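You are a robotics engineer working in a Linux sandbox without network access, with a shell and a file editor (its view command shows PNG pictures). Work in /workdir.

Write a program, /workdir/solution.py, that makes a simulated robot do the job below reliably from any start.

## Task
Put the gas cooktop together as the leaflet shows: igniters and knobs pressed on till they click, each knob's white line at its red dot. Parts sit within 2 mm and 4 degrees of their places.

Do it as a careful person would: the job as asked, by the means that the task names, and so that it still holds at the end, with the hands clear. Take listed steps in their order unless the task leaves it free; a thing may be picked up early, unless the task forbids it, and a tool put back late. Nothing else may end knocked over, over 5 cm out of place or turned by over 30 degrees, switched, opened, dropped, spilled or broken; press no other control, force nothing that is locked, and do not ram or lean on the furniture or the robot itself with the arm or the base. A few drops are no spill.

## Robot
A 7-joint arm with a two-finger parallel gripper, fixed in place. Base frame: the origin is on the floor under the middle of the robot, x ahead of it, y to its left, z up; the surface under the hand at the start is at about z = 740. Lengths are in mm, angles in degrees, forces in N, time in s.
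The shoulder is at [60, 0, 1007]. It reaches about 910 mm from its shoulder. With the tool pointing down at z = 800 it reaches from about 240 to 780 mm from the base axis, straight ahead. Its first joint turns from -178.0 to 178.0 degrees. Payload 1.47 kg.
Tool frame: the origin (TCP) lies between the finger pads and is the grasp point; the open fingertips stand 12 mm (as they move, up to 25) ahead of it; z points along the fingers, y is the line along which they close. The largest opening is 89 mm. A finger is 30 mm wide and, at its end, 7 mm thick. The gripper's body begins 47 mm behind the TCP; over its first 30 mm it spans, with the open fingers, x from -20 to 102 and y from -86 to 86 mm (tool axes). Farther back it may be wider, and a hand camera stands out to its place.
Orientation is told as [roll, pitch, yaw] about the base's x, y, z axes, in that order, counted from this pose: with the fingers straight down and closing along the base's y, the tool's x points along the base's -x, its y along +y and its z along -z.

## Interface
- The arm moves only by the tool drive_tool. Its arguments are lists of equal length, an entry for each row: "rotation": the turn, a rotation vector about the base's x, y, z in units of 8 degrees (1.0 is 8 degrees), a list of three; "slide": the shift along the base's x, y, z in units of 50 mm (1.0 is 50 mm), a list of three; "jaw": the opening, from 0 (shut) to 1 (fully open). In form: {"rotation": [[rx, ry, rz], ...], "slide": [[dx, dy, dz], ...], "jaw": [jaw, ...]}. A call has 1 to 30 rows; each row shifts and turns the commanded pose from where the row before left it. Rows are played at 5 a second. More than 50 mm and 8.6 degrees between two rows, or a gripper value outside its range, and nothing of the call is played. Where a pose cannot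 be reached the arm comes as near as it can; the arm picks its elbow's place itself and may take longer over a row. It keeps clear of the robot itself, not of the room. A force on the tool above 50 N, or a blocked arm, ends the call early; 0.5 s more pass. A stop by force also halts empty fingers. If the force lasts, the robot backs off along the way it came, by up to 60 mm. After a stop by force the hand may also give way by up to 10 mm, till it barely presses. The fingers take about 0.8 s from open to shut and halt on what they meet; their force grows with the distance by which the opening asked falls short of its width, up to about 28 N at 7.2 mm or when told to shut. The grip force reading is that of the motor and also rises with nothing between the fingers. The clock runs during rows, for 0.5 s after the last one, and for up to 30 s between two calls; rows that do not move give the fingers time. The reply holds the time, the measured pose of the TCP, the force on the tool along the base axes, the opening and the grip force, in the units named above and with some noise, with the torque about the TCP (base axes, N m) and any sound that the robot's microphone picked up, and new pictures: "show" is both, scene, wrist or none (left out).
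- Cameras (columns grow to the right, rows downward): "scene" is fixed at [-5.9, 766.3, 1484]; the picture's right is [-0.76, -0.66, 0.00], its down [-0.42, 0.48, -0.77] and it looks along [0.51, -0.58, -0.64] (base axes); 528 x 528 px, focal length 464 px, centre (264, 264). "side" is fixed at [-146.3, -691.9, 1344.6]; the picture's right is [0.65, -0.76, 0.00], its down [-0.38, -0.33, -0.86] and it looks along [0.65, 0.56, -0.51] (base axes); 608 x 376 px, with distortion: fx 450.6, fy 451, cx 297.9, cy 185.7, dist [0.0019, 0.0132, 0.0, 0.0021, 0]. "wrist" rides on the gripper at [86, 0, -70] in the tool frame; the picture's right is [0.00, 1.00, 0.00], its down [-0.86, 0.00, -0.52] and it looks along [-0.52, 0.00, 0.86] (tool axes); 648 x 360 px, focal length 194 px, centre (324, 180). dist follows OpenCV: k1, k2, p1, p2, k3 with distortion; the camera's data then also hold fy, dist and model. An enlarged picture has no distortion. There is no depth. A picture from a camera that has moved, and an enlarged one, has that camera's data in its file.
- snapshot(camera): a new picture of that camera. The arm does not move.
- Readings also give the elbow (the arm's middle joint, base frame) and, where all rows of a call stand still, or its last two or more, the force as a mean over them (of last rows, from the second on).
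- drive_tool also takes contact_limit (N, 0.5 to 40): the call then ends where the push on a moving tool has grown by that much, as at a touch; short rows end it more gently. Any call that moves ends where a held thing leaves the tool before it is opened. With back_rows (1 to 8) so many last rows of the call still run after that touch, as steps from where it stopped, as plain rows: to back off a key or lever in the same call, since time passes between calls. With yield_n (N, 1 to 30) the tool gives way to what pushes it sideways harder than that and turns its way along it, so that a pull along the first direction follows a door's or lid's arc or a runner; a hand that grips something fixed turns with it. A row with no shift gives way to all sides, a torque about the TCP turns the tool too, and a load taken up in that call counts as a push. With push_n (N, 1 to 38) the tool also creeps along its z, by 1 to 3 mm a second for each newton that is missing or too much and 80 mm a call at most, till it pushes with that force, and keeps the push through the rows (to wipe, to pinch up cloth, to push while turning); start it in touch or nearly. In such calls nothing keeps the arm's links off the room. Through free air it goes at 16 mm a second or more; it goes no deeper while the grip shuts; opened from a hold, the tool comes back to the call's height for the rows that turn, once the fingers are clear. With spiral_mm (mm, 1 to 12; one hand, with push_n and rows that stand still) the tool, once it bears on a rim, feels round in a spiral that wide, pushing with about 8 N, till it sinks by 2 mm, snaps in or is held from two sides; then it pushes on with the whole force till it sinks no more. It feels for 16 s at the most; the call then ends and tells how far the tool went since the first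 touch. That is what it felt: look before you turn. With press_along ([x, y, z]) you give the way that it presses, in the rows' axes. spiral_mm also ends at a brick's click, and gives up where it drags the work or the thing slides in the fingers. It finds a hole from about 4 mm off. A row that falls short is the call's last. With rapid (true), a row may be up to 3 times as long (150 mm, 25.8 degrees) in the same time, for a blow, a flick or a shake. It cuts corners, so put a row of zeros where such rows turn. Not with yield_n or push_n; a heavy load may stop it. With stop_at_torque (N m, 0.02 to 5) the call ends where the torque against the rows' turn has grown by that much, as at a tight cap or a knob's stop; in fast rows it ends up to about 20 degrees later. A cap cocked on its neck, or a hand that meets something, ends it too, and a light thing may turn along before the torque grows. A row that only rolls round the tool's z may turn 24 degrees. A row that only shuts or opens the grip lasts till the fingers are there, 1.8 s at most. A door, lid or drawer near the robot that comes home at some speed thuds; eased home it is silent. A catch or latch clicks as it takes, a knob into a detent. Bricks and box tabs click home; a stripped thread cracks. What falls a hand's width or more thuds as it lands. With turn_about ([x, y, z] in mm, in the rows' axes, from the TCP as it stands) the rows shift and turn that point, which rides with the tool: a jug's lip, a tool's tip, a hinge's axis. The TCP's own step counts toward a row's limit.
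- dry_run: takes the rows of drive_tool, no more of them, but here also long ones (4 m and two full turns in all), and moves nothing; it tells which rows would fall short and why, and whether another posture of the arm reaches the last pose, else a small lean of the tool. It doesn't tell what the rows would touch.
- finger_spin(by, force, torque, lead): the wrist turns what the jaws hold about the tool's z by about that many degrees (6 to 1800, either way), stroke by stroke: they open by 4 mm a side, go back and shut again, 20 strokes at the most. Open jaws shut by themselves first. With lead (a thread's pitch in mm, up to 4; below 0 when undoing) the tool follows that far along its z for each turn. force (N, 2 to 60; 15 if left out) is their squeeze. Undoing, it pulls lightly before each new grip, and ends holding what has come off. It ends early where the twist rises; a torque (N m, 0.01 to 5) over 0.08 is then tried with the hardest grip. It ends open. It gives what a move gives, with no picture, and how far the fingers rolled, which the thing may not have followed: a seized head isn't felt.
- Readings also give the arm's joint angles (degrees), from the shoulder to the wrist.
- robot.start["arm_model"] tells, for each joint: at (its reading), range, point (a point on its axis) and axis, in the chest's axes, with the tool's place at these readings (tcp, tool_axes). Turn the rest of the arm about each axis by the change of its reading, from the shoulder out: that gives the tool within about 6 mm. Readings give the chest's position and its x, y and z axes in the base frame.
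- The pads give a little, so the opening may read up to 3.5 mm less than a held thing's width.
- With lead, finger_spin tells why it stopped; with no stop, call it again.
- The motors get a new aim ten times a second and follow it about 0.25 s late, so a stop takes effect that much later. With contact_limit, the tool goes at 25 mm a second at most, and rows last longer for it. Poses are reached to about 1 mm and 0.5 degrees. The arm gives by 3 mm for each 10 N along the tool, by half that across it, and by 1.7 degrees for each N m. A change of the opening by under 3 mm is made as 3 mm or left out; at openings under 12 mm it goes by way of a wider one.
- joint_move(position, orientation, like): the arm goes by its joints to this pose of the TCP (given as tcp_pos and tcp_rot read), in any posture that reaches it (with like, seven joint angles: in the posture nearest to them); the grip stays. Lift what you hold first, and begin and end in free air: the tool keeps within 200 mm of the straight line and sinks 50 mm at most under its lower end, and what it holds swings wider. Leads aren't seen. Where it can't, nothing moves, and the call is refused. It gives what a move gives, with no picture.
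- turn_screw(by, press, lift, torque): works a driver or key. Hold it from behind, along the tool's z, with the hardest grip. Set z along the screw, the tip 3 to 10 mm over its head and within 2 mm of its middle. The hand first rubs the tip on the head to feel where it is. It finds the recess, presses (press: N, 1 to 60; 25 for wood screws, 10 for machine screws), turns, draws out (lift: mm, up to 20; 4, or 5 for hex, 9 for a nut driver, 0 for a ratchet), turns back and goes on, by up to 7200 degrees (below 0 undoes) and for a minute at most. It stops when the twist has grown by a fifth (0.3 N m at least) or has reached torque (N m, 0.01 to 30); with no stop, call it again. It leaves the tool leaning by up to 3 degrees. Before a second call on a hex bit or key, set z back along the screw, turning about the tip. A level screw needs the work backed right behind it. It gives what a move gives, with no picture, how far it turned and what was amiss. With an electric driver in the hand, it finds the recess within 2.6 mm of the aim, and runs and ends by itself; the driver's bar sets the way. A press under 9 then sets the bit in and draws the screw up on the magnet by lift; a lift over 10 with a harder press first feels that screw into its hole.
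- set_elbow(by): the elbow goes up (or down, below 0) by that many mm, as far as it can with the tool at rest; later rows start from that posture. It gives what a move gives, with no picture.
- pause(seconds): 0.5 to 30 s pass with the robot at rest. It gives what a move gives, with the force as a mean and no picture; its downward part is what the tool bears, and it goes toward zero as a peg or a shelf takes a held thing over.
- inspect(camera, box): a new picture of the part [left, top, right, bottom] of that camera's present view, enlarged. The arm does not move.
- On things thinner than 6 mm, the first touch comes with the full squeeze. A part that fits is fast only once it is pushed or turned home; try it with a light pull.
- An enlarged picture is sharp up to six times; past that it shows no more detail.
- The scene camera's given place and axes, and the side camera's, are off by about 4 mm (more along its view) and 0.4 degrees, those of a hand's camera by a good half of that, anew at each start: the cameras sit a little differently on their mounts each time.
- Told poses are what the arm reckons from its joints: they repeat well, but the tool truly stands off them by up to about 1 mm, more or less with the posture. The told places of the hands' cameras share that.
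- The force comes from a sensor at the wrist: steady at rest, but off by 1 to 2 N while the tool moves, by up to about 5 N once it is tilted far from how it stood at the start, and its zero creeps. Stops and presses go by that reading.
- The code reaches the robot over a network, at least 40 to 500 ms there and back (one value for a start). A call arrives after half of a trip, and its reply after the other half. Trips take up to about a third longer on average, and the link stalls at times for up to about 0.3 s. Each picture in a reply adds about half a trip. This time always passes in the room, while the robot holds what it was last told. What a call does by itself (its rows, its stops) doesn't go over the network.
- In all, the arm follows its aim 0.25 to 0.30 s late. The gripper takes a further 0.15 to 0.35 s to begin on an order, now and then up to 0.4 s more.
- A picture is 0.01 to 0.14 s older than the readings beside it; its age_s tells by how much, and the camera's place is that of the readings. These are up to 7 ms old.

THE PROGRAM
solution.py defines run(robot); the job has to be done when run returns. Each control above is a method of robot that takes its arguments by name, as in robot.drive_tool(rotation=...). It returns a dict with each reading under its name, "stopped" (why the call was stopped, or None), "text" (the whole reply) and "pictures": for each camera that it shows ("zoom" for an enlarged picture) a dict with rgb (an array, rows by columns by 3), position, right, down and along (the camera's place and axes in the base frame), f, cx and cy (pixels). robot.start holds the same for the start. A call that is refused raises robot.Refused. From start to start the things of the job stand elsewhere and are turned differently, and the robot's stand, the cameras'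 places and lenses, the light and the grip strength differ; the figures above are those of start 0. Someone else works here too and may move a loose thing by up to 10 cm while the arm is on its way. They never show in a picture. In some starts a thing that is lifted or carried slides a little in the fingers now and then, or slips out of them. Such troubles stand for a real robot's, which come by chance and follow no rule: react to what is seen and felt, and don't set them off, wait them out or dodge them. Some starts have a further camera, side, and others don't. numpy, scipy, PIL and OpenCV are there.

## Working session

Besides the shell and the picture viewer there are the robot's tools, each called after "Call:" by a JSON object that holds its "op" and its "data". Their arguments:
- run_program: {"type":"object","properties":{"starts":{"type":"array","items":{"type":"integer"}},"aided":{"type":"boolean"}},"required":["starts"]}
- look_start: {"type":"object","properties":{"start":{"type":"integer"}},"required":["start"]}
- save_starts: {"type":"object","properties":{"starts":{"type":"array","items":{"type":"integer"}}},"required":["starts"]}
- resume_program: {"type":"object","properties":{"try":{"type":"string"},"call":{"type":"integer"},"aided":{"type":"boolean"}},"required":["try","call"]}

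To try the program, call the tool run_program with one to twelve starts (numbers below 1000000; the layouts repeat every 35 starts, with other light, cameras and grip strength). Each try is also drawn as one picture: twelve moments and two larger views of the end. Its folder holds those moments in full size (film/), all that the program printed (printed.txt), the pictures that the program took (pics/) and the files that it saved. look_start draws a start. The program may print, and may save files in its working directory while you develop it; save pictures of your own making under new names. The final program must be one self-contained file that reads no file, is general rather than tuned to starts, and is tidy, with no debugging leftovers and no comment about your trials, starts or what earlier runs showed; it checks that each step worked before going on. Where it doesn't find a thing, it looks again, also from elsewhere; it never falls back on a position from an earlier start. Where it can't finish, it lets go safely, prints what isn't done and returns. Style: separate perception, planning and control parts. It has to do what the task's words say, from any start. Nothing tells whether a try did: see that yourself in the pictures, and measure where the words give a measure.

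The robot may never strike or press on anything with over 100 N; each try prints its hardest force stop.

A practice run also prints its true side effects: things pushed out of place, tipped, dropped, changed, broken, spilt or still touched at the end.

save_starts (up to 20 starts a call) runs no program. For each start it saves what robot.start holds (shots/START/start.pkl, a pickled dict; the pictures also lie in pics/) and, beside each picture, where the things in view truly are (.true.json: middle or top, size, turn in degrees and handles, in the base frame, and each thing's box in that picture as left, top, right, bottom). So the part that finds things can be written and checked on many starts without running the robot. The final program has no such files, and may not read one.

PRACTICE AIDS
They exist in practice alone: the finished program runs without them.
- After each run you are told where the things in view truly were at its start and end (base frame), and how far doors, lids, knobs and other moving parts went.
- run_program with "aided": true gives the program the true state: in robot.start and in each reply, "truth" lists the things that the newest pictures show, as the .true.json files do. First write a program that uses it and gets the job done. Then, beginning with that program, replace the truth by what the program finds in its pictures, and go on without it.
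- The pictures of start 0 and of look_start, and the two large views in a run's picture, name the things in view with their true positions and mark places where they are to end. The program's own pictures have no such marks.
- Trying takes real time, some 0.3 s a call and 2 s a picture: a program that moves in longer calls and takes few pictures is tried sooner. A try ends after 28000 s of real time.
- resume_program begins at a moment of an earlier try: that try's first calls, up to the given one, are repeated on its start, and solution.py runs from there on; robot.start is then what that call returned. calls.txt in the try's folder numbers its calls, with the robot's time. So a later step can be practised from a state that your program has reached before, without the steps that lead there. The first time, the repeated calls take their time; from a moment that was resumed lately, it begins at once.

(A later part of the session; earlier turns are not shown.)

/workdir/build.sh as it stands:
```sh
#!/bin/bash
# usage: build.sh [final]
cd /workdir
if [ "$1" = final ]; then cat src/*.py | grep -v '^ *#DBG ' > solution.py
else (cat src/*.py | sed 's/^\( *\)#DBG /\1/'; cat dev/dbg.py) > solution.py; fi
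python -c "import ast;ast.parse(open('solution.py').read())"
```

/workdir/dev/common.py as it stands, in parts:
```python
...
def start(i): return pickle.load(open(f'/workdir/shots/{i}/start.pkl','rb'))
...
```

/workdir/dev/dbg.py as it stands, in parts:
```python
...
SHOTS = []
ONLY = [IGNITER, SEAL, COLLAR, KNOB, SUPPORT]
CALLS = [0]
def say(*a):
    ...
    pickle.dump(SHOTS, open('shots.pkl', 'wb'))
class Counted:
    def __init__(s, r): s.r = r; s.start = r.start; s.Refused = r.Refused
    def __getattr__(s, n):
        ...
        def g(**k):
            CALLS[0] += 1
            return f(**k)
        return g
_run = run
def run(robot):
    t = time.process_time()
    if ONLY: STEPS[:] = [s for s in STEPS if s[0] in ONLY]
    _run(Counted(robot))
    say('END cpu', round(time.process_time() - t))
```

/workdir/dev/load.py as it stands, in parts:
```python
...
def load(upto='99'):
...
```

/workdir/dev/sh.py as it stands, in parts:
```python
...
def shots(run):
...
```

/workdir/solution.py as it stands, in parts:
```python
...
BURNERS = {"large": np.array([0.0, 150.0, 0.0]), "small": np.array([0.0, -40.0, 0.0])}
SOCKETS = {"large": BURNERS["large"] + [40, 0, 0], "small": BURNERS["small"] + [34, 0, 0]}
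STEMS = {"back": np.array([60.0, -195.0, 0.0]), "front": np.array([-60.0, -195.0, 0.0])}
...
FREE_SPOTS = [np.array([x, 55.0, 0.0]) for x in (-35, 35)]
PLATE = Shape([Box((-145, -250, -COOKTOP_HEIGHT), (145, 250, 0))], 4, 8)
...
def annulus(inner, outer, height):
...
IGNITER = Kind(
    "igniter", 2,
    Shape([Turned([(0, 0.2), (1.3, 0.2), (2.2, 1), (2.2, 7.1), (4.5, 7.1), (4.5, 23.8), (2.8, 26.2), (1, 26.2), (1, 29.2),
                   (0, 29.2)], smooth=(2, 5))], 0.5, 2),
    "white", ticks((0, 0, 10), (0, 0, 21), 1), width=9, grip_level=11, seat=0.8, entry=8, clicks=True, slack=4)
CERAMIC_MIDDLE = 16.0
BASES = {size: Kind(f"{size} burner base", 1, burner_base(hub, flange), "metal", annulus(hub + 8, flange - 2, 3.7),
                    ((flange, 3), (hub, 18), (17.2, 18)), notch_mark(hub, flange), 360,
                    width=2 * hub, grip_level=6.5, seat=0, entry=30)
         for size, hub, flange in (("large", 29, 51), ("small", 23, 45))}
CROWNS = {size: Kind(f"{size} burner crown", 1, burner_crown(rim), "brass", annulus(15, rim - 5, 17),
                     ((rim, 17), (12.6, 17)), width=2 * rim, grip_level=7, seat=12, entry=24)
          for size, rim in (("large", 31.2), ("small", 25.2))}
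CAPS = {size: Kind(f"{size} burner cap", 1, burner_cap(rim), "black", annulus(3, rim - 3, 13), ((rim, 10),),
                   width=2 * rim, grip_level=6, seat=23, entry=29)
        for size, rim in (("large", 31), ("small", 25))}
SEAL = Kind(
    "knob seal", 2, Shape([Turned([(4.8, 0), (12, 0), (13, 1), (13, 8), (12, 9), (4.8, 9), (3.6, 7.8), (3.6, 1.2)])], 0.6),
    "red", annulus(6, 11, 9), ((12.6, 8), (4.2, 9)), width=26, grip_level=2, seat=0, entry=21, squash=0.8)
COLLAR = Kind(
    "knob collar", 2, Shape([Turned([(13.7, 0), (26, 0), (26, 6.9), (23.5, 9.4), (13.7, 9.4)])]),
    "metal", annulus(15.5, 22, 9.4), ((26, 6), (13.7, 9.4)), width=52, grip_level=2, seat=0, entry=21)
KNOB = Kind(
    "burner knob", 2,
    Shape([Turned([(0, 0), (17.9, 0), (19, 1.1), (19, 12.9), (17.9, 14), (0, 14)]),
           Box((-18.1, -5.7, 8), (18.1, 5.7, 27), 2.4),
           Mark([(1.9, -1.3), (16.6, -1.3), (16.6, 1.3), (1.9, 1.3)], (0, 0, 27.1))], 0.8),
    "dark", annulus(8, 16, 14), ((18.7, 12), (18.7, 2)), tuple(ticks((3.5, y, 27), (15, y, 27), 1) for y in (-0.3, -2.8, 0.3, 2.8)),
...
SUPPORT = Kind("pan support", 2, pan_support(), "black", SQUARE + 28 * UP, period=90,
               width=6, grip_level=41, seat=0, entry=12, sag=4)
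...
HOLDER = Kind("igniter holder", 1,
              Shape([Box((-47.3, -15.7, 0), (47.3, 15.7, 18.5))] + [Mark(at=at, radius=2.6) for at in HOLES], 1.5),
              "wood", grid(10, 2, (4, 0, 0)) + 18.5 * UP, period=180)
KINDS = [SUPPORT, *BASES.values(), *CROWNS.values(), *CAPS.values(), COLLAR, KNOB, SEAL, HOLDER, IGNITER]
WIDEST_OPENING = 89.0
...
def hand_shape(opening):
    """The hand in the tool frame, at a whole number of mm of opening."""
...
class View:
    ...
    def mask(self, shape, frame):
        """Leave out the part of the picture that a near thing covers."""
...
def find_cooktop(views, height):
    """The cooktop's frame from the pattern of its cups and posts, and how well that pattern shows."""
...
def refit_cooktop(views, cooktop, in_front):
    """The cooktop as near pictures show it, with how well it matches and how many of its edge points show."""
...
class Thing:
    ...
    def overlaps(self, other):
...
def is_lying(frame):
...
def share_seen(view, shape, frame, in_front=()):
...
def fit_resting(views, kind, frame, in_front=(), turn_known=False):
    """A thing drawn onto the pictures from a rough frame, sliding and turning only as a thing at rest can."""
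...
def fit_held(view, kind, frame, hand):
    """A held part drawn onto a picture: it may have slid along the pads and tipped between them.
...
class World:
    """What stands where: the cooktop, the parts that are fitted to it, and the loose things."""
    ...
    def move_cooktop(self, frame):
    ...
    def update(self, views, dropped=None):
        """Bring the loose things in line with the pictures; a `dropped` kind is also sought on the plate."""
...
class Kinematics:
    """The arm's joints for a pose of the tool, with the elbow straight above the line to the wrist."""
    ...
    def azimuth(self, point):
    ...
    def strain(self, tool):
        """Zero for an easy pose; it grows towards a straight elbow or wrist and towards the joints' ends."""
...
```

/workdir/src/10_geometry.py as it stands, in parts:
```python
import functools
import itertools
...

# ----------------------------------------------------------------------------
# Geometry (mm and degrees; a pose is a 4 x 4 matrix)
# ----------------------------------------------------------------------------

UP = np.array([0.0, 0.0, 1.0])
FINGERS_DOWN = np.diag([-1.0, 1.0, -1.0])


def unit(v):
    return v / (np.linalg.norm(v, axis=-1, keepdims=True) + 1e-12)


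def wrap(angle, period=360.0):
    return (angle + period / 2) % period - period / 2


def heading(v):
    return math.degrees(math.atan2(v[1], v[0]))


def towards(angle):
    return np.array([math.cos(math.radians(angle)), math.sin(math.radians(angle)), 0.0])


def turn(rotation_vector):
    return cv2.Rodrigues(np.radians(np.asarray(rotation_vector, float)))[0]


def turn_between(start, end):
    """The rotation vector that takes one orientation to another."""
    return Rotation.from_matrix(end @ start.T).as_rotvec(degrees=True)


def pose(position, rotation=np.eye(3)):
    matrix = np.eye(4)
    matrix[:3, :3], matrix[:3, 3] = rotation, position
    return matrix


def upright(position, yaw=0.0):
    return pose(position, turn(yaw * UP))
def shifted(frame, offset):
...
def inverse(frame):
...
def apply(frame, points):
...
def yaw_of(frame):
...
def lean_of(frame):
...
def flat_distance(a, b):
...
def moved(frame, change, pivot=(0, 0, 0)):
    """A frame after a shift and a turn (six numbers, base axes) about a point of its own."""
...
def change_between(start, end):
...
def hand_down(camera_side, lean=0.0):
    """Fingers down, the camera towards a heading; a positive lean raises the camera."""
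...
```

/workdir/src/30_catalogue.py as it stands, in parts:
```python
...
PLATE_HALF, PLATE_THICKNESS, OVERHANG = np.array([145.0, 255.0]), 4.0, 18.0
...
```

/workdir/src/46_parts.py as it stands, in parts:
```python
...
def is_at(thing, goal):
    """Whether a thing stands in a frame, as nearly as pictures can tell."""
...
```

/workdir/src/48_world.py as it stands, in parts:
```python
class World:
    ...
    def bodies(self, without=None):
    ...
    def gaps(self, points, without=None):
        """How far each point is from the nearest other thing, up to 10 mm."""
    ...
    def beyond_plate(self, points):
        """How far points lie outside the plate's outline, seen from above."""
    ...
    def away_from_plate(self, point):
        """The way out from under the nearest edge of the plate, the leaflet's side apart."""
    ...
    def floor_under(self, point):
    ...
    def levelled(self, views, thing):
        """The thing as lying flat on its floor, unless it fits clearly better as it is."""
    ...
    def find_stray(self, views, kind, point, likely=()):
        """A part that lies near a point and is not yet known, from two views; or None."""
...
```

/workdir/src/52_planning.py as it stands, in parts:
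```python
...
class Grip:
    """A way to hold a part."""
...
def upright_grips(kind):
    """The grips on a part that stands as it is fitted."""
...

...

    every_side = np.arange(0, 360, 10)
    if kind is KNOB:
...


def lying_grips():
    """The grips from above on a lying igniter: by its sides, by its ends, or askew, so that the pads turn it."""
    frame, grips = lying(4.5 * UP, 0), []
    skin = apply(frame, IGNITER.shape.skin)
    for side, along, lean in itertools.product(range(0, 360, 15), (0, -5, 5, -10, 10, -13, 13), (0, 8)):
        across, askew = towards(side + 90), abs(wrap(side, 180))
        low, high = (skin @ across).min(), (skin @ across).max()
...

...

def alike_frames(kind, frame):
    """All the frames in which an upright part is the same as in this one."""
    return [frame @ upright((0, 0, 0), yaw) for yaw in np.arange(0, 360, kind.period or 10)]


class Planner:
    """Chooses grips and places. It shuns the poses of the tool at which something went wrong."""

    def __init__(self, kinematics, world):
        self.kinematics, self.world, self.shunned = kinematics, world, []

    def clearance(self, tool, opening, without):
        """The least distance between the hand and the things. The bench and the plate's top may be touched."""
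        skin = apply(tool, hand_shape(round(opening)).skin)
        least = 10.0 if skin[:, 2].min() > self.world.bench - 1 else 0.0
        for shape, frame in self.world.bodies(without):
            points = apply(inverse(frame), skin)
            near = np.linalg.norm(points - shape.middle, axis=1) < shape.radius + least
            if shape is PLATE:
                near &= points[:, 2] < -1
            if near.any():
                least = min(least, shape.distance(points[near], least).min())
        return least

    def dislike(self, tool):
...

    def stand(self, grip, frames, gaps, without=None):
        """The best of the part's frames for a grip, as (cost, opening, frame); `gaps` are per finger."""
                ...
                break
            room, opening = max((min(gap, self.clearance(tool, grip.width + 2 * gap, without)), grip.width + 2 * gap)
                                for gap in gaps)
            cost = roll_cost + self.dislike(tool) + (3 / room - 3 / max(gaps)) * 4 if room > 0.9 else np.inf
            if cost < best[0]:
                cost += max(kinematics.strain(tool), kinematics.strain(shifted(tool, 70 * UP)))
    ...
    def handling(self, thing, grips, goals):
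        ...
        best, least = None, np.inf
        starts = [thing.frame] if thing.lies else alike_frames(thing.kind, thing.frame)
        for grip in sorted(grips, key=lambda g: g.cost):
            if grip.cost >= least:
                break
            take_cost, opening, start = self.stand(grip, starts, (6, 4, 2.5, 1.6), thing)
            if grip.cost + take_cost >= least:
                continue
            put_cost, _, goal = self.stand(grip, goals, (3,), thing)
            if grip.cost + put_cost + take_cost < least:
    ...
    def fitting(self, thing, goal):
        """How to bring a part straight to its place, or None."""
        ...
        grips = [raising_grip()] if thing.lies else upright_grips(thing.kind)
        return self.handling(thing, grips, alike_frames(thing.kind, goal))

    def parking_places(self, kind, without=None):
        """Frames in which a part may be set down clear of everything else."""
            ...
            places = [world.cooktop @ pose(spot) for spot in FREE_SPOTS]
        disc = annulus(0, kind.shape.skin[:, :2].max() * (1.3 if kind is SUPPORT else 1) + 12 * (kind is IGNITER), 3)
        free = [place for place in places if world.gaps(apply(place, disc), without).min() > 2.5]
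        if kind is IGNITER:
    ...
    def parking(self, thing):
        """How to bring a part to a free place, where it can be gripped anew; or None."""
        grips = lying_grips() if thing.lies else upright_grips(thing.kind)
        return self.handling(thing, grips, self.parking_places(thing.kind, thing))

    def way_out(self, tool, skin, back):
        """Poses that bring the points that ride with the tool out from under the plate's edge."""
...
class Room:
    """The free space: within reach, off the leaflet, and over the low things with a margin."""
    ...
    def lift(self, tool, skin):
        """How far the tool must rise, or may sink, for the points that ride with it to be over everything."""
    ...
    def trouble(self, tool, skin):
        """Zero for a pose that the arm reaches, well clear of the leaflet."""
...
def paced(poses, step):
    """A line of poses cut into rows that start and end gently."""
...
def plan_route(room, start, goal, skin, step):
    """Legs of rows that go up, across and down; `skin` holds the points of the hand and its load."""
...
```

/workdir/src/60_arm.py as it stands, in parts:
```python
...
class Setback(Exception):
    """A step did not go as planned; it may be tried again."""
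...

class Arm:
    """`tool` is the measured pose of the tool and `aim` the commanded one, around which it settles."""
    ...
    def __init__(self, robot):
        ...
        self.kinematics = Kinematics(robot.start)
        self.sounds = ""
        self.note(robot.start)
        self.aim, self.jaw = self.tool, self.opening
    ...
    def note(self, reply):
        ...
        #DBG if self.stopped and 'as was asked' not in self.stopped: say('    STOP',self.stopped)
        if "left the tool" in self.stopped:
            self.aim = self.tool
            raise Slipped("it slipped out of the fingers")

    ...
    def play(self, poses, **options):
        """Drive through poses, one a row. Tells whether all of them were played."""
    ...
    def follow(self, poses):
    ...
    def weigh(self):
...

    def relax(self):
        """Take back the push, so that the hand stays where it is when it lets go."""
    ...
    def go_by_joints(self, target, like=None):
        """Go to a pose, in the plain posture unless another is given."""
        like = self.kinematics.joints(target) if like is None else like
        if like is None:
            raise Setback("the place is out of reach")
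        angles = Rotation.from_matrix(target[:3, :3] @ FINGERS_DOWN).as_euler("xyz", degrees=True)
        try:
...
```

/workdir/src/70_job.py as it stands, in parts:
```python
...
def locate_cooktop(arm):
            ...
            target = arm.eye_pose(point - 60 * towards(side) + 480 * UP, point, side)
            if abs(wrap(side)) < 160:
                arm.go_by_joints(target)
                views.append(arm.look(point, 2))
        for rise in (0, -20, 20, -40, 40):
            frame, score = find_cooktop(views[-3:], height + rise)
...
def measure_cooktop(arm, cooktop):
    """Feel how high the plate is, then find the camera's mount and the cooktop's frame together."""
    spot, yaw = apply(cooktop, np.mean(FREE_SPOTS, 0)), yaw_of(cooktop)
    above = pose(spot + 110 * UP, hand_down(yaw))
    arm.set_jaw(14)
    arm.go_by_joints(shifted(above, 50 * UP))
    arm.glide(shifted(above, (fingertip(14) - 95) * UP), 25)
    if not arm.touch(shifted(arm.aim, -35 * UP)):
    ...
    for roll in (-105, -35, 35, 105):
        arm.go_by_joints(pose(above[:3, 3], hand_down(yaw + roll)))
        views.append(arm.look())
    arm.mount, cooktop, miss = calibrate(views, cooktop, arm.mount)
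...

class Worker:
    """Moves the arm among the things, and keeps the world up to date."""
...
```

```bash
cd /workdir && python - <<'E'
def sub(p, pairs):
    s=open(p).read()
    for a,b in pairs:
        assert s.count(a)==1,(p,a,s.count(a))
        s=s.replace(a,b)
    open(p,'w').write(s)
sub('src/52_planning.py',[('''        disc = annulus(0, kind.shape.skin[:, :2].max() * (1.3 if kind is SUPPORT else 1) + 12 * (kind is IGNITER), 3)
''','''        disc = annulus(0, kind.shape.radius, 3)
''')])
sub('src/60_arm.py',[
('''        self.sounds = ""
        self.note(robot.start)''','''        self.sounds, self.least_opening = "", 0.0
        self.note(robot.start)'''),
('''        if "left the tool" in self.stopped:
            self.aim = self.tool
''','''        if self.least_opening and ("left the tool" in self.stopped or self.opening < self.least_opening):
            self.aim, self.least_opening = self.tool, 0.0
'''),
('''        """Go to a pose, in the plain posture unless another is given."""
''','''        """Go to a pose, in the plain posture unless another is given. Tells whether there was a way."""
'''),
('''        if like is None:
            raise Setback("the place is out of reach")
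''','''        if like is None:
            return False
'''),
('''    def relax(self):''','''    def rise(self, height):
        self.play(paced([self.aim, shifted(self.aim, height * UP)], 12))

    def relax(self):'''),
])
s=open('src/70_job.py').read()
head=s[:s.index('class Worker')]
head=head.replace('''            if abs(wrap(side)) < 160:
                arm.go_by_joints(target)
                views.append(arm.look(point, 2))
''','''            if abs(wrap(side)) < 160 and arm.go_by_joints(target):
                views.append(arm.look(point, 2))
''').replace("apply(cooktop, np.mean(FREE_SPOTS, 0))","apply(cooktop, FREE_SPOTS[1])").replace('''    arm.go_by_joints(shifted(above, 50 * UP))
''','''    if not arm.go_by_joints(shifted(above, 50 * UP)):
        raise Setback("the cooktop is out of reach")
''').replace('''        arm.go_by_joints(pose(above[:3, 3], hand_down(yaw + roll)))
''','''        rolled = pose(above[:3, 3], hand_down(yaw + roll))
        if not arm.go_by_joints(rolled):
            arm.glide(rolled)
''')
open('src/70_looking.py','w').write(head+'''class Scout:
    """Moves the hand among the things and looks at them, to keep the world up to date."""

    def __init__(self, arm, world):
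        self.arm, self.world, self.kinematics = arm, world, arm.kinematics
        self.load = None
        self.leads = {kind: [] for kind in KINDS}

    @property
    def skin(self):
        """The points that ride with the tool."""
        arm = self.arm
        skins = [hand_shape(round(opening)).skin[::3] for opening in (arm.opening, max(arm.jaw, arm.opening))]
        return np.concatenate(skins + ([apply(self.load.frame, self.load.kind.shape.skin)] if self.load else []))

    def travel(self, target):
        arm, room = self.arm, Room(self.kinematics, self.world, 12 if self.load else 25)
        *legs, descent = plan_route(room, arm.aim, target, self.skin, 24 if self.load else 42)
        for leg in legs:
            arm.follow(leg)
            arm.straighten()
        arm.follow(descent)

    def survey(self, aside=0.0):
        """Look over the whole bench; `aside` shifts the camera, for a fresh angle."""
        arm, yaw = self.arm, yaw_of(self.world.cooktop)
        bench = upright(self.kinematics.shoulder * [1, 1, 0] + self.world.bench * UP, yaw)
        left = [(720, 420, 520), (540, 450, 470), (370, 400, 380)]
        tiles = left + [(370, 0, 370)] + [(x, -y, eye) for x, y, eye in left[::-1]]
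        self.travel(pose(apply(bench, (400, 100, 380)), hand_down(yaw)))
        views = []
        for x, y, eye in tiles:
            point = apply(bench, (x, y, 0))
            target = arm.eye_pose(apply(bench, (eye, 0.9 * y + aside, 500)), point, yaw)
            if not arm.go_by_joints(target):
                self.travel(target)
            views.append(arm.look(point, 3))
        self.world.update(views)
        #DBG say('SURVEY',len(self.world.loose),[(t.kind.name,round(t.match,2)) for t in self.world.loose if t.match<0.75])

    def view_from_above(self, point, height, zoom, slant=np.zeros(3)):
        """Look down at a point; `slant` is how far aside the camera stands for each mm of its height."""
        arm, outward = self.arm, self.kinematics.azimuth(point)
        arm.jaw = arm.jaw if self.load else WIDEST_OPENING
        room, skin, best = Room(self.kinematics, self.world, 40), self.skin, (np.inf, None)
        options = [(abs(roll) / 60 + back / 40 + 8 * (1 - scale), roll, back, scale) for roll in (0, -45, 45, -90, 90)
                   for back in (0, 50, 100, 150, 200) for scale in (1, 0.75)]
        for cost, roll, back, scale in sorted(options):
            if cost < best[0]:
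                eye = point + scale * height * (UP + slant) - back * towards(outward)
                target = arm.eye_pose(eye, point, outward + roll)
                target = shifted(target, max(0, room.lift(target, skin)) * UP)
                cost += min(self.kinematics.strain(target), 100) + room.trouble(target, skin)
                best = min(best, (cost, target), key=lambda option: option[0])
        self.travel(best[1])
        return arm.look(point, zoom)

    def slant_past_plate(self, point, radius):
        """The slant from which the plate's edge hides nothing within a radius of a point on the bench."""
        if self.world.floor_under(point) > self.world.bench:
            return np.zeros(3)
        return np.clip((radius - self.world.beyond_plate(point)) / 28, 0, 0.7) * self.world.away_from_plate(point)

    def view_pair(self, kind, point, height, slant):
        """Two views of a point from either side of a slant."""
        aside = 0.22 * towards(90 + (heading(slant) if slant.any() else self.kinematics.azimuth(point)))
        height += 70 * (kind is SUPPORT)
        return [self.view_from_above(point, height, 1.7, slant + side * aside) for side in (1, -1)]

    def zoom_on(self, thing):
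        distance = np.linalg.norm(thing.middle - apply(self.arm.tool, self.arm.mount[:3, 3]))
        return self.arm.look(thing.middle, max(1.01, 0.85 * distance / (thing.kind.shape.radius + 15)))

    def lose(self, thing):
        """Note that a part is somewhere near where it was thought to be."""
        for things in (self.world.loose, self.world.fitted):
            if thing in things:
                things.remove(thing)
        middle = thing.middle
        self.leads[thing.kind].append(shifted(thing.frame, min(0, self.world.floor_under(middle) + 50 - middle[2]) * UP))

    def clearly_seen(self, view, thing):
        whole = share_seen(view, *thing.body, [(PLATE, self.world.cooktop)])
        return whole > (0.9 if self.world.beyond_plate(thing.middle) > thing.kind.shape.radius else 0.7)

    def follow_lead(self, kind, frame):
        """Search around a frame for a part that was moved, dropped or misplaced; gives it, or None."""
        world, point = self.world, apply(frame, kind.shape.middle)
        on_bench = np.r_[point[:2], world.bench]
        point = np.r_[point[:2], world.floor_under(point)]
        searches = [(point, 250, np.zeros(3)), (point, 380, np.zeros(3))]
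        if abs(world.beyond_plate(point)) < 110:
            edge = on_bench - world.beyond_plate(point) * world.away_from_plate(point)
            searches.insert(1, (edge, 230, self.slant_past_plate(edge, OVERHANG)))
        found = None
        while searches:
            point, height, slant = searches.pop(0)
            views = self.view_pair(kind, point, height, slant)
            self.refit(views)
            thing = world.find_stray(views, kind, point, [frame])
            #DBG say('  lead',kind.name,np.round(apply(inverse(world.cooktop),point)),height,thing and (np.round(apply(inverse(world.cooktop),thing.middle),1),round(lean_of(thing.frame)),round(thing.match,2)))
            if thing and not found and not (height < 300 and all(self.clearly_seen(view, thing) for view in views)):
                frame = thing.frame
                searches = [(thing.middle, 230, self.slant_past_plate(thing.middle, kind.shape.radius))]
            elif thing:
                searches = []
            found = thing or found
        if found:
            world.loose = [other for other in world.loose if other.kind is not kind or not found.overlaps(other)] + [found]
        return found

    def revisit(self, thing):
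        """A fresh, near sighting of a loose part, which may no longer be where it was seen."""
        world, kind = self.world, thing.kind
        if world.floor_under(thing.middle) == world.bench and (thing.lies or lean_of(thing.frame) < 1):
            slant = self.slant_past_plate(thing.middle, kind.shape.radius)
            view = self.view_from_above(thing.middle, *((330, 1.8) if kind is SUPPORT else (250, 2)), slant)
            before = list(world.loose)
            world.update([view])
            seen = [other for other in world.loose if other.kind is kind and other not in before
                    and flat_distance(other.middle, thing.middle) < 20 and self.clearly_seen(view, other)]
            if seen:
                return max(seen, key=lambda other: other.match)
            world.loose = [other for other in world.loose if other.kind is not kind or other in before
                           or any(flat_distance(other.middle, old.middle) < 20 for old in before if old is not thing)]
        self.lose(thing)
        return self.follow_lead(kind, self.leads[kind].pop())

    def find(self, kind):
        """A loose part of a kind, freshly seen from close by."""
        for aside in (None, 100, -100):
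            if aside is not None:
                self.survey(aside)
            while self.leads[kind]:
                if thing := self.follow_lead(kind, self.leads[kind].pop()):
                    return thing
            for _ in range(kind.count + 2):
                known = [thing for thing in self.world.loose if thing.kind is kind]
                if known and (thing := self.revisit(max(known, key=lambda thing: thing.match))):
                    return thing
        raise Hopeless("it is not to be seen")

    def refit(self, views):
        """Correct the cooktop's frame by near pictures. Tells whether they show it."""
        world = self.world
        frame, match, shown = refit_cooktop(views, world.cooktop, [thing.body for thing in world.fitted])
        #DBG say('  cooktop',round(match,2),shown,np.round(change_between(world.cooktop,frame)[[0,1,2,5]],1))
        if match > 0.5 and shown > 150 * len(views):
            world.move_cooktop(frame)
            return True
        return False

    def sight_cooktop(self):
        """Make sure of the cooktop from where the hand is, or else seek it from higher up."""
        arm, world = self.arm, self.world

        def unloaded(view):
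            if self.load:
                view.mask(self.load.kind.shape, view.tool @ self.load.frame)
            return view

        if self.refit([unloaded(arm.look())]):
            return True
        views = [unloaded(self.view_from_above(apply(world.cooktop, at), 280, 1.5)) for at in BURNERS.values()]
        frame, score = find_cooktop(views, world.cooktop[2, 3])
        #DBG say('  refind',score,change_between(world.cooktop,frame))
        if score > 0.5 and abs(wrap(yaw_of(frame) - yaw_of(world.cooktop))) < 45:
            world.move_cooktop(frame)
        self.refit(views)
        return False

    def sight_load(self):
        """Correct the held part's pose in the hand by a picture."""
        arm, kind = self.arm, self.load.kind
        held = Thing(kind, arm.tool @ self.load.frame)
        view = self.zoom_on(held)
        view.masked[:] = 0
        seen = fit_held(view, kind, held.frame, arm.hand)
        if seen.match < 0.4:
            raise Setback("it does not show in the fingers")
        self.load.frame = inverse(arm.tool) @ seen.frame

    def confirm(self, thing):
        """Whether a picture from where the hand is shows a part where it is thought to be."""
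        seen = fit_resting([self.zoom_on(thing)], thing.kind, thing.frame, self.world.screens(thing), turn_known=True)
        #DBG say('  check',round(seen.match,2),np.round(change_between(thing.frame,seen.frame)[[0,1,5]],1))
        return seen.match > 0.55 and is_at(seen, thing.frame)

    def inspect_work(self):
        """Look over the fitted parts that show; one that is not in its place counts as lost."""
        world = self.world
        for at in (*BURNERS.values(), np.mean(list(STEMS.values()), 0)):
            point = apply(world.cooktop, at)
            view = self.view_from_above(point, 260, 2)
            self.refit([view])
            for thing in [thing for thing in world.fitted if flat_distance(thing.middle, point) < 70]:
                screens = world.screens(thing)
                if share_seen(view, *thing.body, screens) > 0.4:
                    seen = fit_resting([view], thing.kind, thing.frame, screens, turn_known=True)
                    #DBG say('  final',thing.kind.name,round(share_seen(view,*thing.body,screens),2),round(seen.match,2),np.round(change_between(thing.frame,seen.frame)[[0,1,5]],1))


''')
open('src/72_job.py','w').write('''# ----------------------------------------------------------------------------
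# Control: handling the parts
# ----------------------------------------------------------------------------

class Fitter(Scout):
    """Takes the parts and fits them to the cooktop."""

    ATTEMPTS = 9

    def __init__(self, arm, world):
        super().__init__(arm, world)
        self.planner = Planner(arm.kinematics, world)

    def approach(self, thing, handling):
        """Come near a loose part and look once more. Gives the tool's pose for the grip."""
        self.arm.jaw = max(handling.opening, 14)
        self.travel(shifted(handling.tool, 55 * handling.back))
        thing.frame, screens = handling.start, self.world.screens(thing)
        view = self.zoom_on(thing)
        if share_seen(view, *thing.body, screens) > 0.5:
            seen = fit_resting([view], thing.kind, thing.frame, screens, turn_known=True)
            #DBG say('  again',round(seen.match,2),np.round(change_between(thing.frame,seen.frame)[[0,1,5]],1))
            if seen.match < 0.65 * thing.match:
                self.lose(thing)
                raise Setback("it has been moved")
            thing.frame = seen.frame
        return thing.frame @ handling.grip.tool

    def close_on(self, thing, handling, tool):
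        """Go down to a part and shut the fingers on it. Tells whether they hold it."""
        arm, kind, width, back = self.arm, thing.kind, handling.grip.width, handling.back
        arm.jaw = handling.opening
        arm.glide(shifted(tool, 32 * back))
        met = arm.touch(shifted(tool, 5 * back), 3, 2) or arm.touch(shifted(tool, -3 * thing.lies * back))
        #DBG say('  down',met,np.round(change_between(tool,arm.tool)[:3],1))
        if met and (arm.tool - tool)[:3, 3] @ back > 2.5:
            return False
        arm.set_jaw(width - kind.squash if kind.squash else 0)
        #DBG say('  shut',arm.opening,arm.squeeze)
        if kind.squash:
            return arm.opening > width - kind.squash + 0.5
        return (6 if thing.lies else width - 4) < arm.opening < width + 2

    def take(self, thing, handling):
        """Grip a loose part as planned, and bring it out into the open."""
        arm, grip = self.arm, handling.grip
        #DBG say(' take',thing.kind.name,np.round(apply(inverse(self.world.cooktop),thing.middle)),f'm {thing.match:.2f} cost {handling.cost:.1f} open {handling.opening:.0f} w {grip.width:.0f} at',np.round(grip.tool[:3,3]),'lean',round(180-lean_of(handling.tool)),'roll',round(self.kinematics.roll(handling.tool)),round(self.kinematics.roll(handling.goal@grip.tool)))
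        tool = self.approach(thing, handling)
        if not self.close_on(thing, handling, tool):
            arm.set_jaw(handling.opening)
            arm.glide(shifted(tool, 55 * handling.back))
            self.planner.shunned.append(tool)
            self.lose(thing)
            raise Setback("the fingers did not get hold of it")
        self.world.loose.remove(thing)
        self.load = Thing(thing.kind, held_frame(thing, grip, arm.tool, arm.opening))
        arm.least_opening = 4 if thing.lies else arm.opening - 4
        way = self.planner.way_out(arm.aim, self.skin, handling.back)
        if not way and not thing.lies and lean_of(thing.frame) > 4:
            way = [shifted(arm.aim, 20 * unit(thing.frame[:3, 2] + UP))]
        arm.follow(paced([arm.aim, *way], 5) if way else [])
        #DBG inject(self)

    def holding_at(self, frame):
        """The tool's pose that has the held part in a frame."""
        if not self.load.kind.period and not is_lying(frame):
            frame = frame @ upright((0, 0, 0), -yaw_of(inverse(self.arm.aim @ self.load.frame) @ frame))
        return frame @ inverse(self.load.frame)

    def let_go(self):
        arm = self.arm
        thing = Thing(self.load.kind, arm.tool @ self.load.frame)
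        self.load, arm.least_opening = None, 0.0
        arm.relax()
        arm.set_jaw(max(arm.opening + 7, 15))
        arm.rise(55)
        return thing

    def park(self):
        """Set the held part down in a free place. Gives it, if it is then seen to lie there."""
        arm, world, kind = self.arm, self.world, self.load.kind
        places = self.planner.parking_places(kind)
        grip = Grip(inverse(self.load.frame), arm.opening)
        place = self.planner.stand(grip, places, (3,))[2]
        if place is None:
            held = arm.aim @ self.load.frame
            spot = places[0][:3, 3] if places else apply(world.cooktop, FREE_SPOTS[1])
            place = pose(spot, held[:3, :3])
            place[2, 3] += world.floor_under(spot) - apply(place @ grip.tool, self.skin)[:, 2].min()
        self.travel(shifted(place @ grip.tool, 12 * UP))
        arm.touch(shifted(arm.aim, -20 * UP))
        thing = self.let_go()
        if world.floor_under(thing.middle) > world.bench:
            self.refit([arm.look()])
        seen = world.levelled([self.zoom_on(thing)], Thing(kind, thing.frame, 0.0))
        #DBG say('  parked',round(seen.match,2),np.round(change_between(thing.frame,seen.frame)[:3],1))
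        if seen.match < 0.72:
            self.lose(thing)
            return None
        world.loose.append(seen)
        return seen

    def lower(self, goal):
        """Aim the held part at its place and lower it till it rests. Gives the tool's height at which it is seated."""
        arm, kind = self.arm, self.load.kind
        self.sight_load()
        seated = self.holding_at(self.world.cooktop @ goal)
        gap, level = kind.entry - kind.seat, seated[2, 3]
        arm.follow(paced([arm.aim, shifted(seated, (gap + 7) * UP), shifted(seated, (gap + 2.5) * UP)], 3))
        arm.weigh()
        lag = (arm.aim - arm.tool)[:3, 3] * [1, 1, 0]
        if np.linalg.norm(lag) > 0.7:
            arm.follow([shifted(arm.aim, (lag - UP) / 2)])
        radii = [1.8, 2.6, 3.6]
        while True:
            met = arm.touch(shifted(arm.aim, (level - kind.sag - 3 - arm.aim[2, 3]) * UP), 4, 1)
            #DBG say('  put',met,np.round(change_between(seated,arm.tool)[:3],1))
            if arm.tool[2, 3] < level + kind.slack or not radii:
                return level
            while radii and not arm.rub(radii.pop(0)):
                pass

    def put(self, goal):
        """Set the held part into its place, given in the cooktop's frame, and press it home if it clicks."""
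        arm, kind = self.arm, self.load.kind
        hover = kind.entry - kind.seat + 7
        for _ in range(3):
            self.travel(shifted(self.world.cooktop @ goal @ inverse(self.load.frame), hover * UP))
            if not self.sight_cooktop():
                continue
            arm.sounds = ""
            level = self.lower(goal)
            seated = arm.tool[2, 3] < level + kind.slack
            if seated and kind.clicks:
                arm.press(47, arm.tool[2, 3] - level + 5)
                #DBG say('  pressed',round(arm.tool[2,3]-level,1),np.round(arm.push),arm.sounds)
            if arm.clicked if kind.clicks else seated:
                return
            arm.glide(shifted(arm.aim, (level + hover - arm.aim[2, 3]) * UP), 5)
        self.planner.shunned.append(arm.aim)
        raise Setback("it does not go into its place")

    def fit_part(self, kind, goal):
        """One go at finding a part, fitting it and seeing that it sits right."""
        world, planner = self.world, self.planner
        if self.load:
            self.park()
        thing = self.find(kind)
        if not kind.clicks and is_at(thing, world.cooktop @ goal):
            world.loose.remove(thing)
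            world.fitted.append(Thing(kind, world.cooktop @ goal))
            return
        handling = planner.fitting(thing, world.cooktop @ goal)
        if handling is None:
            if not (handling := planner.parking(thing)):
                thing.match /= 2
                raise Setback("there is no room to grip it")
            self.take(thing, handling)
            thing = self.park()
            if not (handling := thing and planner.fitting(thing, world.cooktop @ goal)):
                raise Setback("it does not lie as it was laid")
        goal = inverse(world.cooktop) @ handling.goal
        self.take(thing, handling)
        self.put(goal)
        self.let_go()
        thing = Thing(kind, world.cooktop @ goal)
        world.fitted.append(thing)
        if not self.confirm(thing) and not kind.clicks:
            self.lose(thing)
            raise Setback("it does not look right")

    def install(self, kind, at):
        """Fit a part, with a new go after each setback."""
        for _ in range(self.ATTEMPTS):
            try:
                return self.fit_part(kind, pose(at + kind.seat * UP))
            except Setback as trouble:
                print(f"{kind.name}: {trouble}")
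                #DBG say('SETBACK',kind.name,trouble)
                self.recover()
        raise Hopeless("it could not be fitted")

    def recover(self):
        """Get the hand up into free air, and note where a part that has left it may lie."""
        arm = self.arm
        with contextlib.suppress(Slipped):
            if arm.tool[2, 3] < self.world.cooktop[2, 3] + 90:
                arm.rise(45)
            arm.straighten()
        if self.load and not arm.least_opening:
            #DBG say('  fell at',np.round(apply(inverse(self.world.cooktop),apply(arm.slip @ self.load.frame,(0,0,0)))),arm.sounds[-12:])
            self.lose(Thing(self.load.kind, arm.slip @ self.load.frame))
            self.load = None

    def stand_clear(self):
        """Set down what is still held, and take the hand away."""
        for _ in range(3):
            try:
                if self.load:
                    self.park()
                return self.travel(pose(apply(self.world.cooktop, (-120, 0, 220)), hand_down(yaw_of(self.world.cooktop))))
            except Setback:
                self.recover()


# ----------------------------------------------------------------------------
# The job
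# ----------------------------------------------------------------------------

STEPS = ([(IGNITER, at) for at in SOCKETS.values()]
         + [(parts[size], at) for parts in (BASES, CROWNS, CAPS) for size, at in BURNERS.items()]
         + [(kind, at) for kind in (SEAL, COLLAR, KNOB) for at in STEMS.values()]
         + [(SUPPORT, at) for at in BURNERS.values()])


def steps_left(world):
    return [(kind, at) for kind, at in STEPS
            if not any(thing.kind is kind and flat_distance(thing.middle, apply(world.cooktop, at)) < 10
                       for thing in world.fitted)]


def run(robot):
    arm = Arm(robot)
    world = World(measure_cooktop(arm, locate_cooktop(arm)))
    fitter = Fitter(arm, world)
    try:
        fitter.survey()
        for kind, at in steps_left(world):
            fitter.install(kind, at)
        fitter.inspect_work()
    except (Hopeless, Setback) as trouble:
        print(f"Stopped: {trouble}")
    fitter.stand_clear()
    left = steps_left(world)
    print("Not fitted: " + ", ".join(kind.name for kind, _ in left) if left else "The cooktop is put together.")
''')
import os; os.remove('src/70_job.py')
sub('src/10_geometry.py',[("import functools","import contextlib\nimport functools")])
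sub('src/60_arm.py',[('''class Arm:''','''class Hopeless(Exception):
    """A step cannot be done."""


class Arm:'''),("self.aim, self.least_opening = self.tool, 0.0","self.aim, self.slip, self.least_opening = self.tool, self.tool, 0.0"),
('''self.sounds, self.least_opening = "", 0.0''','''self.sounds, self.slip, self.least_opening = "", None, 0.0''')])
sub('src/52_planning.py',[('''def alike_frames(''','''def held_frame(thing, grip, tool, opening):
    """A part's frame in that of the tool, once the fingers have centred it and, if it lay askew, turned it."""
    frame, centre = thing.frame, grip.tool[:3, 3] * UP
    if thing.lies:
        centre = CERAMIC_MIDDLE * UP
        if opening < IGNITER.width + 1.5:
            askew = wrap(heading(tool[:3, 1]) + 90 - heading(frame[:3, 2]), 180)
            frame = moved(frame, np.r_[0, 0, 0, askew * UP], centre)
    frame = inverse(tool) @ frame
    return shifted(frame, apply(frame, centre) * [0, -1, 0])


def alike_frames(''')])
s=open('dev/dbg.py').read()
s=s.replace("ONLY = [IGNITER, SEAL, COLLAR, KNOB, SUPPORT]","ONLY = []\nDROP = 0.0\nimport random\nRNG = random.Random()\nFUSE = [None]")
s=s.replace('''class Counted:''','''def inject(w):
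    FUSE[0] = RNG.randint(3, 24) if RNG.random() < DROP else None
class Counted:''').replace('''            CALLS[0] += 1
''','''            CALLS[0] += 1
            if n == 'drive_tool' and FUSE[0] is not None:
                if 'contact_limit' in k: FUSE[0] = None
                elif FUSE[0] < len(k['jaw']):
                    i = FUSE[0]; FUSE[0] = None; m = min(len(k['jaw']), i + 4); pad = i + 4 - m if i < 26 else 0
                    r = f(slide=k['slide'][:m] + [[0, 0, 0]] * pad, rotation=k['rotation'][:m] + [[0, 0, 0]] * pad, jaw=k['jaw'][:i] + [1.0] * (m - i + pad))
                    r['stopped'] = 'INJECTED: the held thing left the tool'; return r
                else: FUSE[0] -= len(k['jaw'])
''').replace("    if ONLY:","    RNG.seed(str(robot.start['tcp_pos']))\n    if ONLY:")
open('dev/dbg.py','w').write(s)
E
./build.sh; python -m pyflakes solution.py 2>/dev/null | head; cd dev; cat > p2.py <<'E'
from sh import *
import time,sys
from multiprocessing import Pool
def base(run):
    S_=shots(run); d=[d for d in S_.values() if d['tag'].startswith('view_from')][0]
    return Kinematics(start(int(run.split('start')[1])%35)),d
def plan(P,W,th):
    kind=th.kind; at=[a for k,a in STEPS if k is kind][0]; goal=W.cooktop@pose(at+kind.seat*UP)
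    h=P.fitting(th,goal)
    return h or P.parking(th), h is not None
def work(a):
    run,seed=a; K,d=base(run); rng=np.random.default_rng(seed); out=[]
    for it in range(12):
        W=world(d); P=Planner(K,W); th=rng.choice([t for t in W.loose if t.kind is not HOLDER])
        if it<3: th=rng.choice([t for t in W.loose if t.kind is IGNITER])
        f0=th.frame
        for _ in range(200):
            th.frame=shifted(f0,rng.uniform(50,100)*towards(rng.uniform(0,360)))
            l=apply(inverse(W.cooktop),th.middle)
            if W.gaps(apply(th.frame,th.kind.shape.skin),th).min()>1 and -250+th.kind.shape.radius<l[0]<240 and abs(l[1])<520 and W.beyond_plate(th.middle)>-18: break
        else: continue
        t=time.time(); h,direct=plan(P,W,th)
        if h is None or h.cost>12: out.append(f'{run} {th.kind.name} {np.round(l[:2])} {h and round(h.cost)} {time.time()-t:.0f}s')
    return out
if __name__=='__main__':
    with Pool(2) as p:
        for o in p.imap(work,[(r,s) for r in ('016_start0','016_start4','016_start7') for s in range(6)]):
            if o: print('\n'.join(o))
E
export OMP_NUM_THREADS=1 OPENBLAS_NUM_THREADS=1; time python p2.py
```

```text
016_start0 igniter [-154.   18.] 14 7s
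016_start0 igniter [-135.  -23.] None 7s
016_start0 igniter [-158.    1.] 31 9s
016_start0 igniter [-159.  116.] 26 6s
016_start0 igniter [-219.  137.] 18 4s
016_start0 igniter [-158.  140.] None 5s
016_start0 igniter [-152.  149.] 21 5s
016_start0 pan support [ 230. -352.] None 2s
016_start0 igniter [-150.   90.] None 5s
016_start0 igniter [-163.  102.] None 5s
016_start0 igniter [-172.  121.] 29 7s
016_start0 igniter [-152.  169.] None 4s
016_start0 igniter [-143.  150.] None 7s
016_start4 igniter [-156.  -44.] 15 6s
016_start4 igniter [-169.   55.] 12 3s
016_start4 igniter [-176.   56.] 14 3s
016_start4 igniter [-173.   78.] 19 12s
016_start4 knob seal [-149. -104.] None 40s
016_start4 igniter [-155.  152.] 13 2s
016_start4 igniter [-227.   43.] 13 2s
016_start4 igniter [-157.  103.] 12 3s
016_start4 igniter [-158.   70.] 16 4s
016_start4 knob seal [-145.  -32.] None 23s
016_start4 igniter [-137.  -62.] None 5s
016_start4 igniter [-149.  146.] 19 6s
016_start4 igniter [-154.  -81.] 17 6s
016_start4 igniter [-151.  123.] 17 7s
016_start4 knob seal [-143.  -37.] None 23s
016_start4 igniter [-153.  -40.] 26 8s
016_start4 igniter [-173.   84.] 15 3s
016_start7 igniter [-139.  -10.] None 7s
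016_start7 igniter [-225.   48.] 19 6s
016_start7 igniter [-226.   83.] 18 7s
016_start7 burner knob [-148.   80.] None 30s
016_start7 burner knob [-148.   73.] None 21s
016_start7 igniter [-207.    4.] 13 4s
016_start7 igniter [-153.  111.] None 6s
real	4m17.378s
user	5m26.445s
sys	0m0.484s
```

```bash
cd /workdir && python - <<'E'
def sub(p, pairs):
    s=open(p).read()
    for a,b in pairs:
        assert s.count(a)==1,(p,a,s.count(a))
        s=s.replace(a,b)
    open(p,'w').write(s)
sub('src/52_planning.py',[
('''def lying_grips():
    """The grips from above on a lying igniter: by its sides, by its ends, or askew, so that the pads turn it."""
''','''def lying_grips(edge):
    """The grips from above on a lying igniter: by its sides, by its ends, or askew, so that the pads turn it.

    `edge` is the heading of the plate's edges, counted from that of the igniter's plug.
    """
'''),
('''    for side, along, lean in itertools.product(range(0, 360, 15), (0, -5, 5, -10, 10, -13, 13), (0, 8)):
''','''    sides = np.r_[np.arange(0, 360, 90), edge + np.arange(0, 360, 15)]
    for side, along, lean in itertools.product(sides, np.linspace(-13.2, 13.2, 13), (0, 8)):
'''),
('''    def clearance(self, tool, opening, without):
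        """The least distance between the hand and the things. The bench and the plate's top may be touched."""
        skin = apply(tool, hand_shape(round(opening)).skin)
        least = 10.0 if skin[:, 2].min() > self.world.bench - 1 else 0.0
        for shape, frame in self.world.bodies(without):
            points = apply(inverse(frame), skin)
            near = np.linalg.norm(points - shape.middle, axis=1) < shape.radius + least
            if shape is PLATE:
                near &= points[:, 2] < -1
            if near.any():
                least = min(least, shape.distance(points[near], least).min())
        return least
''','''    def clearance(self, tool, opening, obstacles, enough):
        """The least distance between the hand and the obstacles. The bench and the plate's top may be touched."""
        skin = apply(tool, hand_shape(round(opening)).skin)
        least = enough if skin[:, 2].min() > self.world.bench - 1 else 0.0
        for shape, back, top in obstacles:
            low = skin[skin[:, 2] < top + (-1 if shape is PLATE else least)]
            if len(low) and least > self.LEAST_ROOM:
                least = min(least, shape.distance(apply(back, low), least).min())
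        return least

    def obstacles(self, frames, without):
        """The bodies near some frames, the nearest first, as (shape, inverse frame, height of the top)."""
        places = np.array([frame[:3, 3] for frame in frames])
        near = []
        for shape, frame in self.world.bodies(without):
            skin = apply(frame, shape.skin)
            distance = np.linalg.norm(skin[::7, None] - np.unique(places.round(), axis=0), axis=-1).min()
            if distance < 200:
                near.append((distance, (shape, inverse(frame), skin[:, 2].max())))
        return [obstacle for _, obstacle in sorted(near, key=lambda found: found[0])]
'''),
('''    def __init__(self, kinematics, world):
        self.kinematics, self.world, self.shunned''','''    LEAST_ROOM = 0.9

    def __init__(self, kinematics, world):
        self.kinematics, self.world, self.shunned'''),
("def stand(self, grip, frames, gaps, without=None):","def stand(self, grip, frames, gaps, obstacles):"),
('''            room, opening = max((min(gap, self.clearance(tool, grip.width + 2 * gap, without)), grip.width + 2 * gap)
                                for gap in gaps)
            cost = roll_cost + self.dislike(tool) + (3 / room - 3 / max(gaps)) * 4 if room > 0.9 else np.inf
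''','''            room, opening = self.LEAST_ROOM, None
            for gap in gaps:
                left = self.clearance(tool, grip.width + 2 * gap, obstacles, gap)
                if left <= room:
                    break
                room, opening = left, grip.width + 2 * gap
            cost = roll_cost + self.dislike(tool) + 12 / room - 12 / max(gaps) if opening else np.inf
'''),
('''        starts = [thing.frame] if thing.lies else alike_frames(thing.kind, thing.frame)
''','''        starts = [thing.frame] if thing.lies else alike_frames(thing.kind, thing.frame, yaw_of(self.world.cooktop))
        at_start, at_goal = self.obstacles(starts, thing), self.obstacles(goals, thing)
'''),
("self.stand(grip, starts, (6, 4, 2.5, 1.6), thing)","self.stand(grip, starts, (1.6, 2.5, 4, 6), at_start)"),
("self.stand(grip, goals, (3,), thing)","self.stand(grip, goals, (3,), at_goal)"),
('''def alike_frames(kind, frame):
    """All the frames in which an upright part is the same as in this one."""
    return [frame @ upright((0, 0, 0), yaw) for yaw in np.arange(0, 360, kind.period or 10)]
''','''def alike_frames(kind, frame, yaw):
    """All the frames in which an upright part is the same as in this one; a round part's are counted from a yaw."""
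    turns = np.arange(0, 360, kind.period) if kind.period else yaw - yaw_of(frame) + np.arange(0, 360, 10)
    return [frame @ upright((0, 0, 0), angle) for angle in turns]
'''),
("alike_frames(thing.kind, goal))","alike_frames(thing.kind, goal, yaw_of(goal)))"),
('''        grips = lying_grips() if thing.lies else upright_grips(thing.kind)
        return self.handling(thing, grips, self.parking_places(thing.kind, thing))
''','''        edge = yaw_of(self.world.cooktop) - heading(-thing.frame[:3, 2])
        grips = lying_grips(edge) if thing.lies else upright_grips(thing.kind, edge=0)
        places = self.parking_places(thing.kind, thing)
        return self.handling(thing, grips, places) if places else None
'''.replace(", edge=0","")),
("every_side = np.arange(0, 360, 10)","every_side = np.arange(0, 360, 7.5)"),
])
sub('src/72_job.py',[("place = self.planner.stand(grip, places, (3,))[2]","place = self.planner.stand(grip, places, (3,), self.planner.obstacles(places, None))[2] if places else None")])
E
./build.sh; cd dev; export OMP_NUM_THREADS=1 OPENBLAS_NUM_THREADS=1; time python p2.py
```

```text
016_start0 igniter [-154.   18.] 12 0s
016_start0 igniter [-135.  -23.] None 0s
016_start0 igniter [-158.    1.] None 0s
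016_start0 igniter [-159.  116.] 21 0s
016_start0 igniter [-219.  137.] 15 0s
016_start0 igniter [-158.  140.] None 0s
016_start0 igniter [-152.  149.] 30 0s
016_start0 pan support [ 230. -352.] None 1s
016_start0 igniter [-150.   90.] None 0s
016_start0 igniter [-163.  102.] 25 0s
016_start0 igniter [-172.  121.] None 0s
016_start0 igniter [-152.  169.] None 0s
016_start0 igniter [-143.  150.] None 0s
016_start4 igniter [-176.   56.] 14 0s
016_start4 knob seal [-149. -104.] 12 0s
016_start4 igniter [-155.  152.] 13 0s
016_start4 igniter [-227.   43.] 13 0s
016_start4 knob seal [-145.  -32.] None 0s
016_start4 igniter [-137.  -62.] None 0s
016_start4 igniter [-149.  146.] 19 0s
016_start4 igniter [-154.  -81.] 14 0s
016_start4 igniter [-151.  123.] 16 0s
016_start4 knob seal [-143.  -37.] None 1s
016_start4 igniter [-153.  -40.] 20 0s
016_start4 igniter [-173.   84.] 12 0s
016_start7 igniter [-162.  132.] None 0s
016_start7 igniter [-139.  -10.] None 0s
016_start7 igniter [-225.   48.] 16 0s
016_start7 igniter [-226.   83.] 14 0s
016_start7 burner knob [-148.   80.] None 1s
016_start7 igniter [-206.    1.] 26 0s
016_start7 burner knob [-148.   73.] None 1s
016_start7 igniter [-207.    4.] None 0s
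016_start7 igniter [-153.  111.] None 0s
real	0m25.836s
user	0m34.286s
sys	0m0.248s
```

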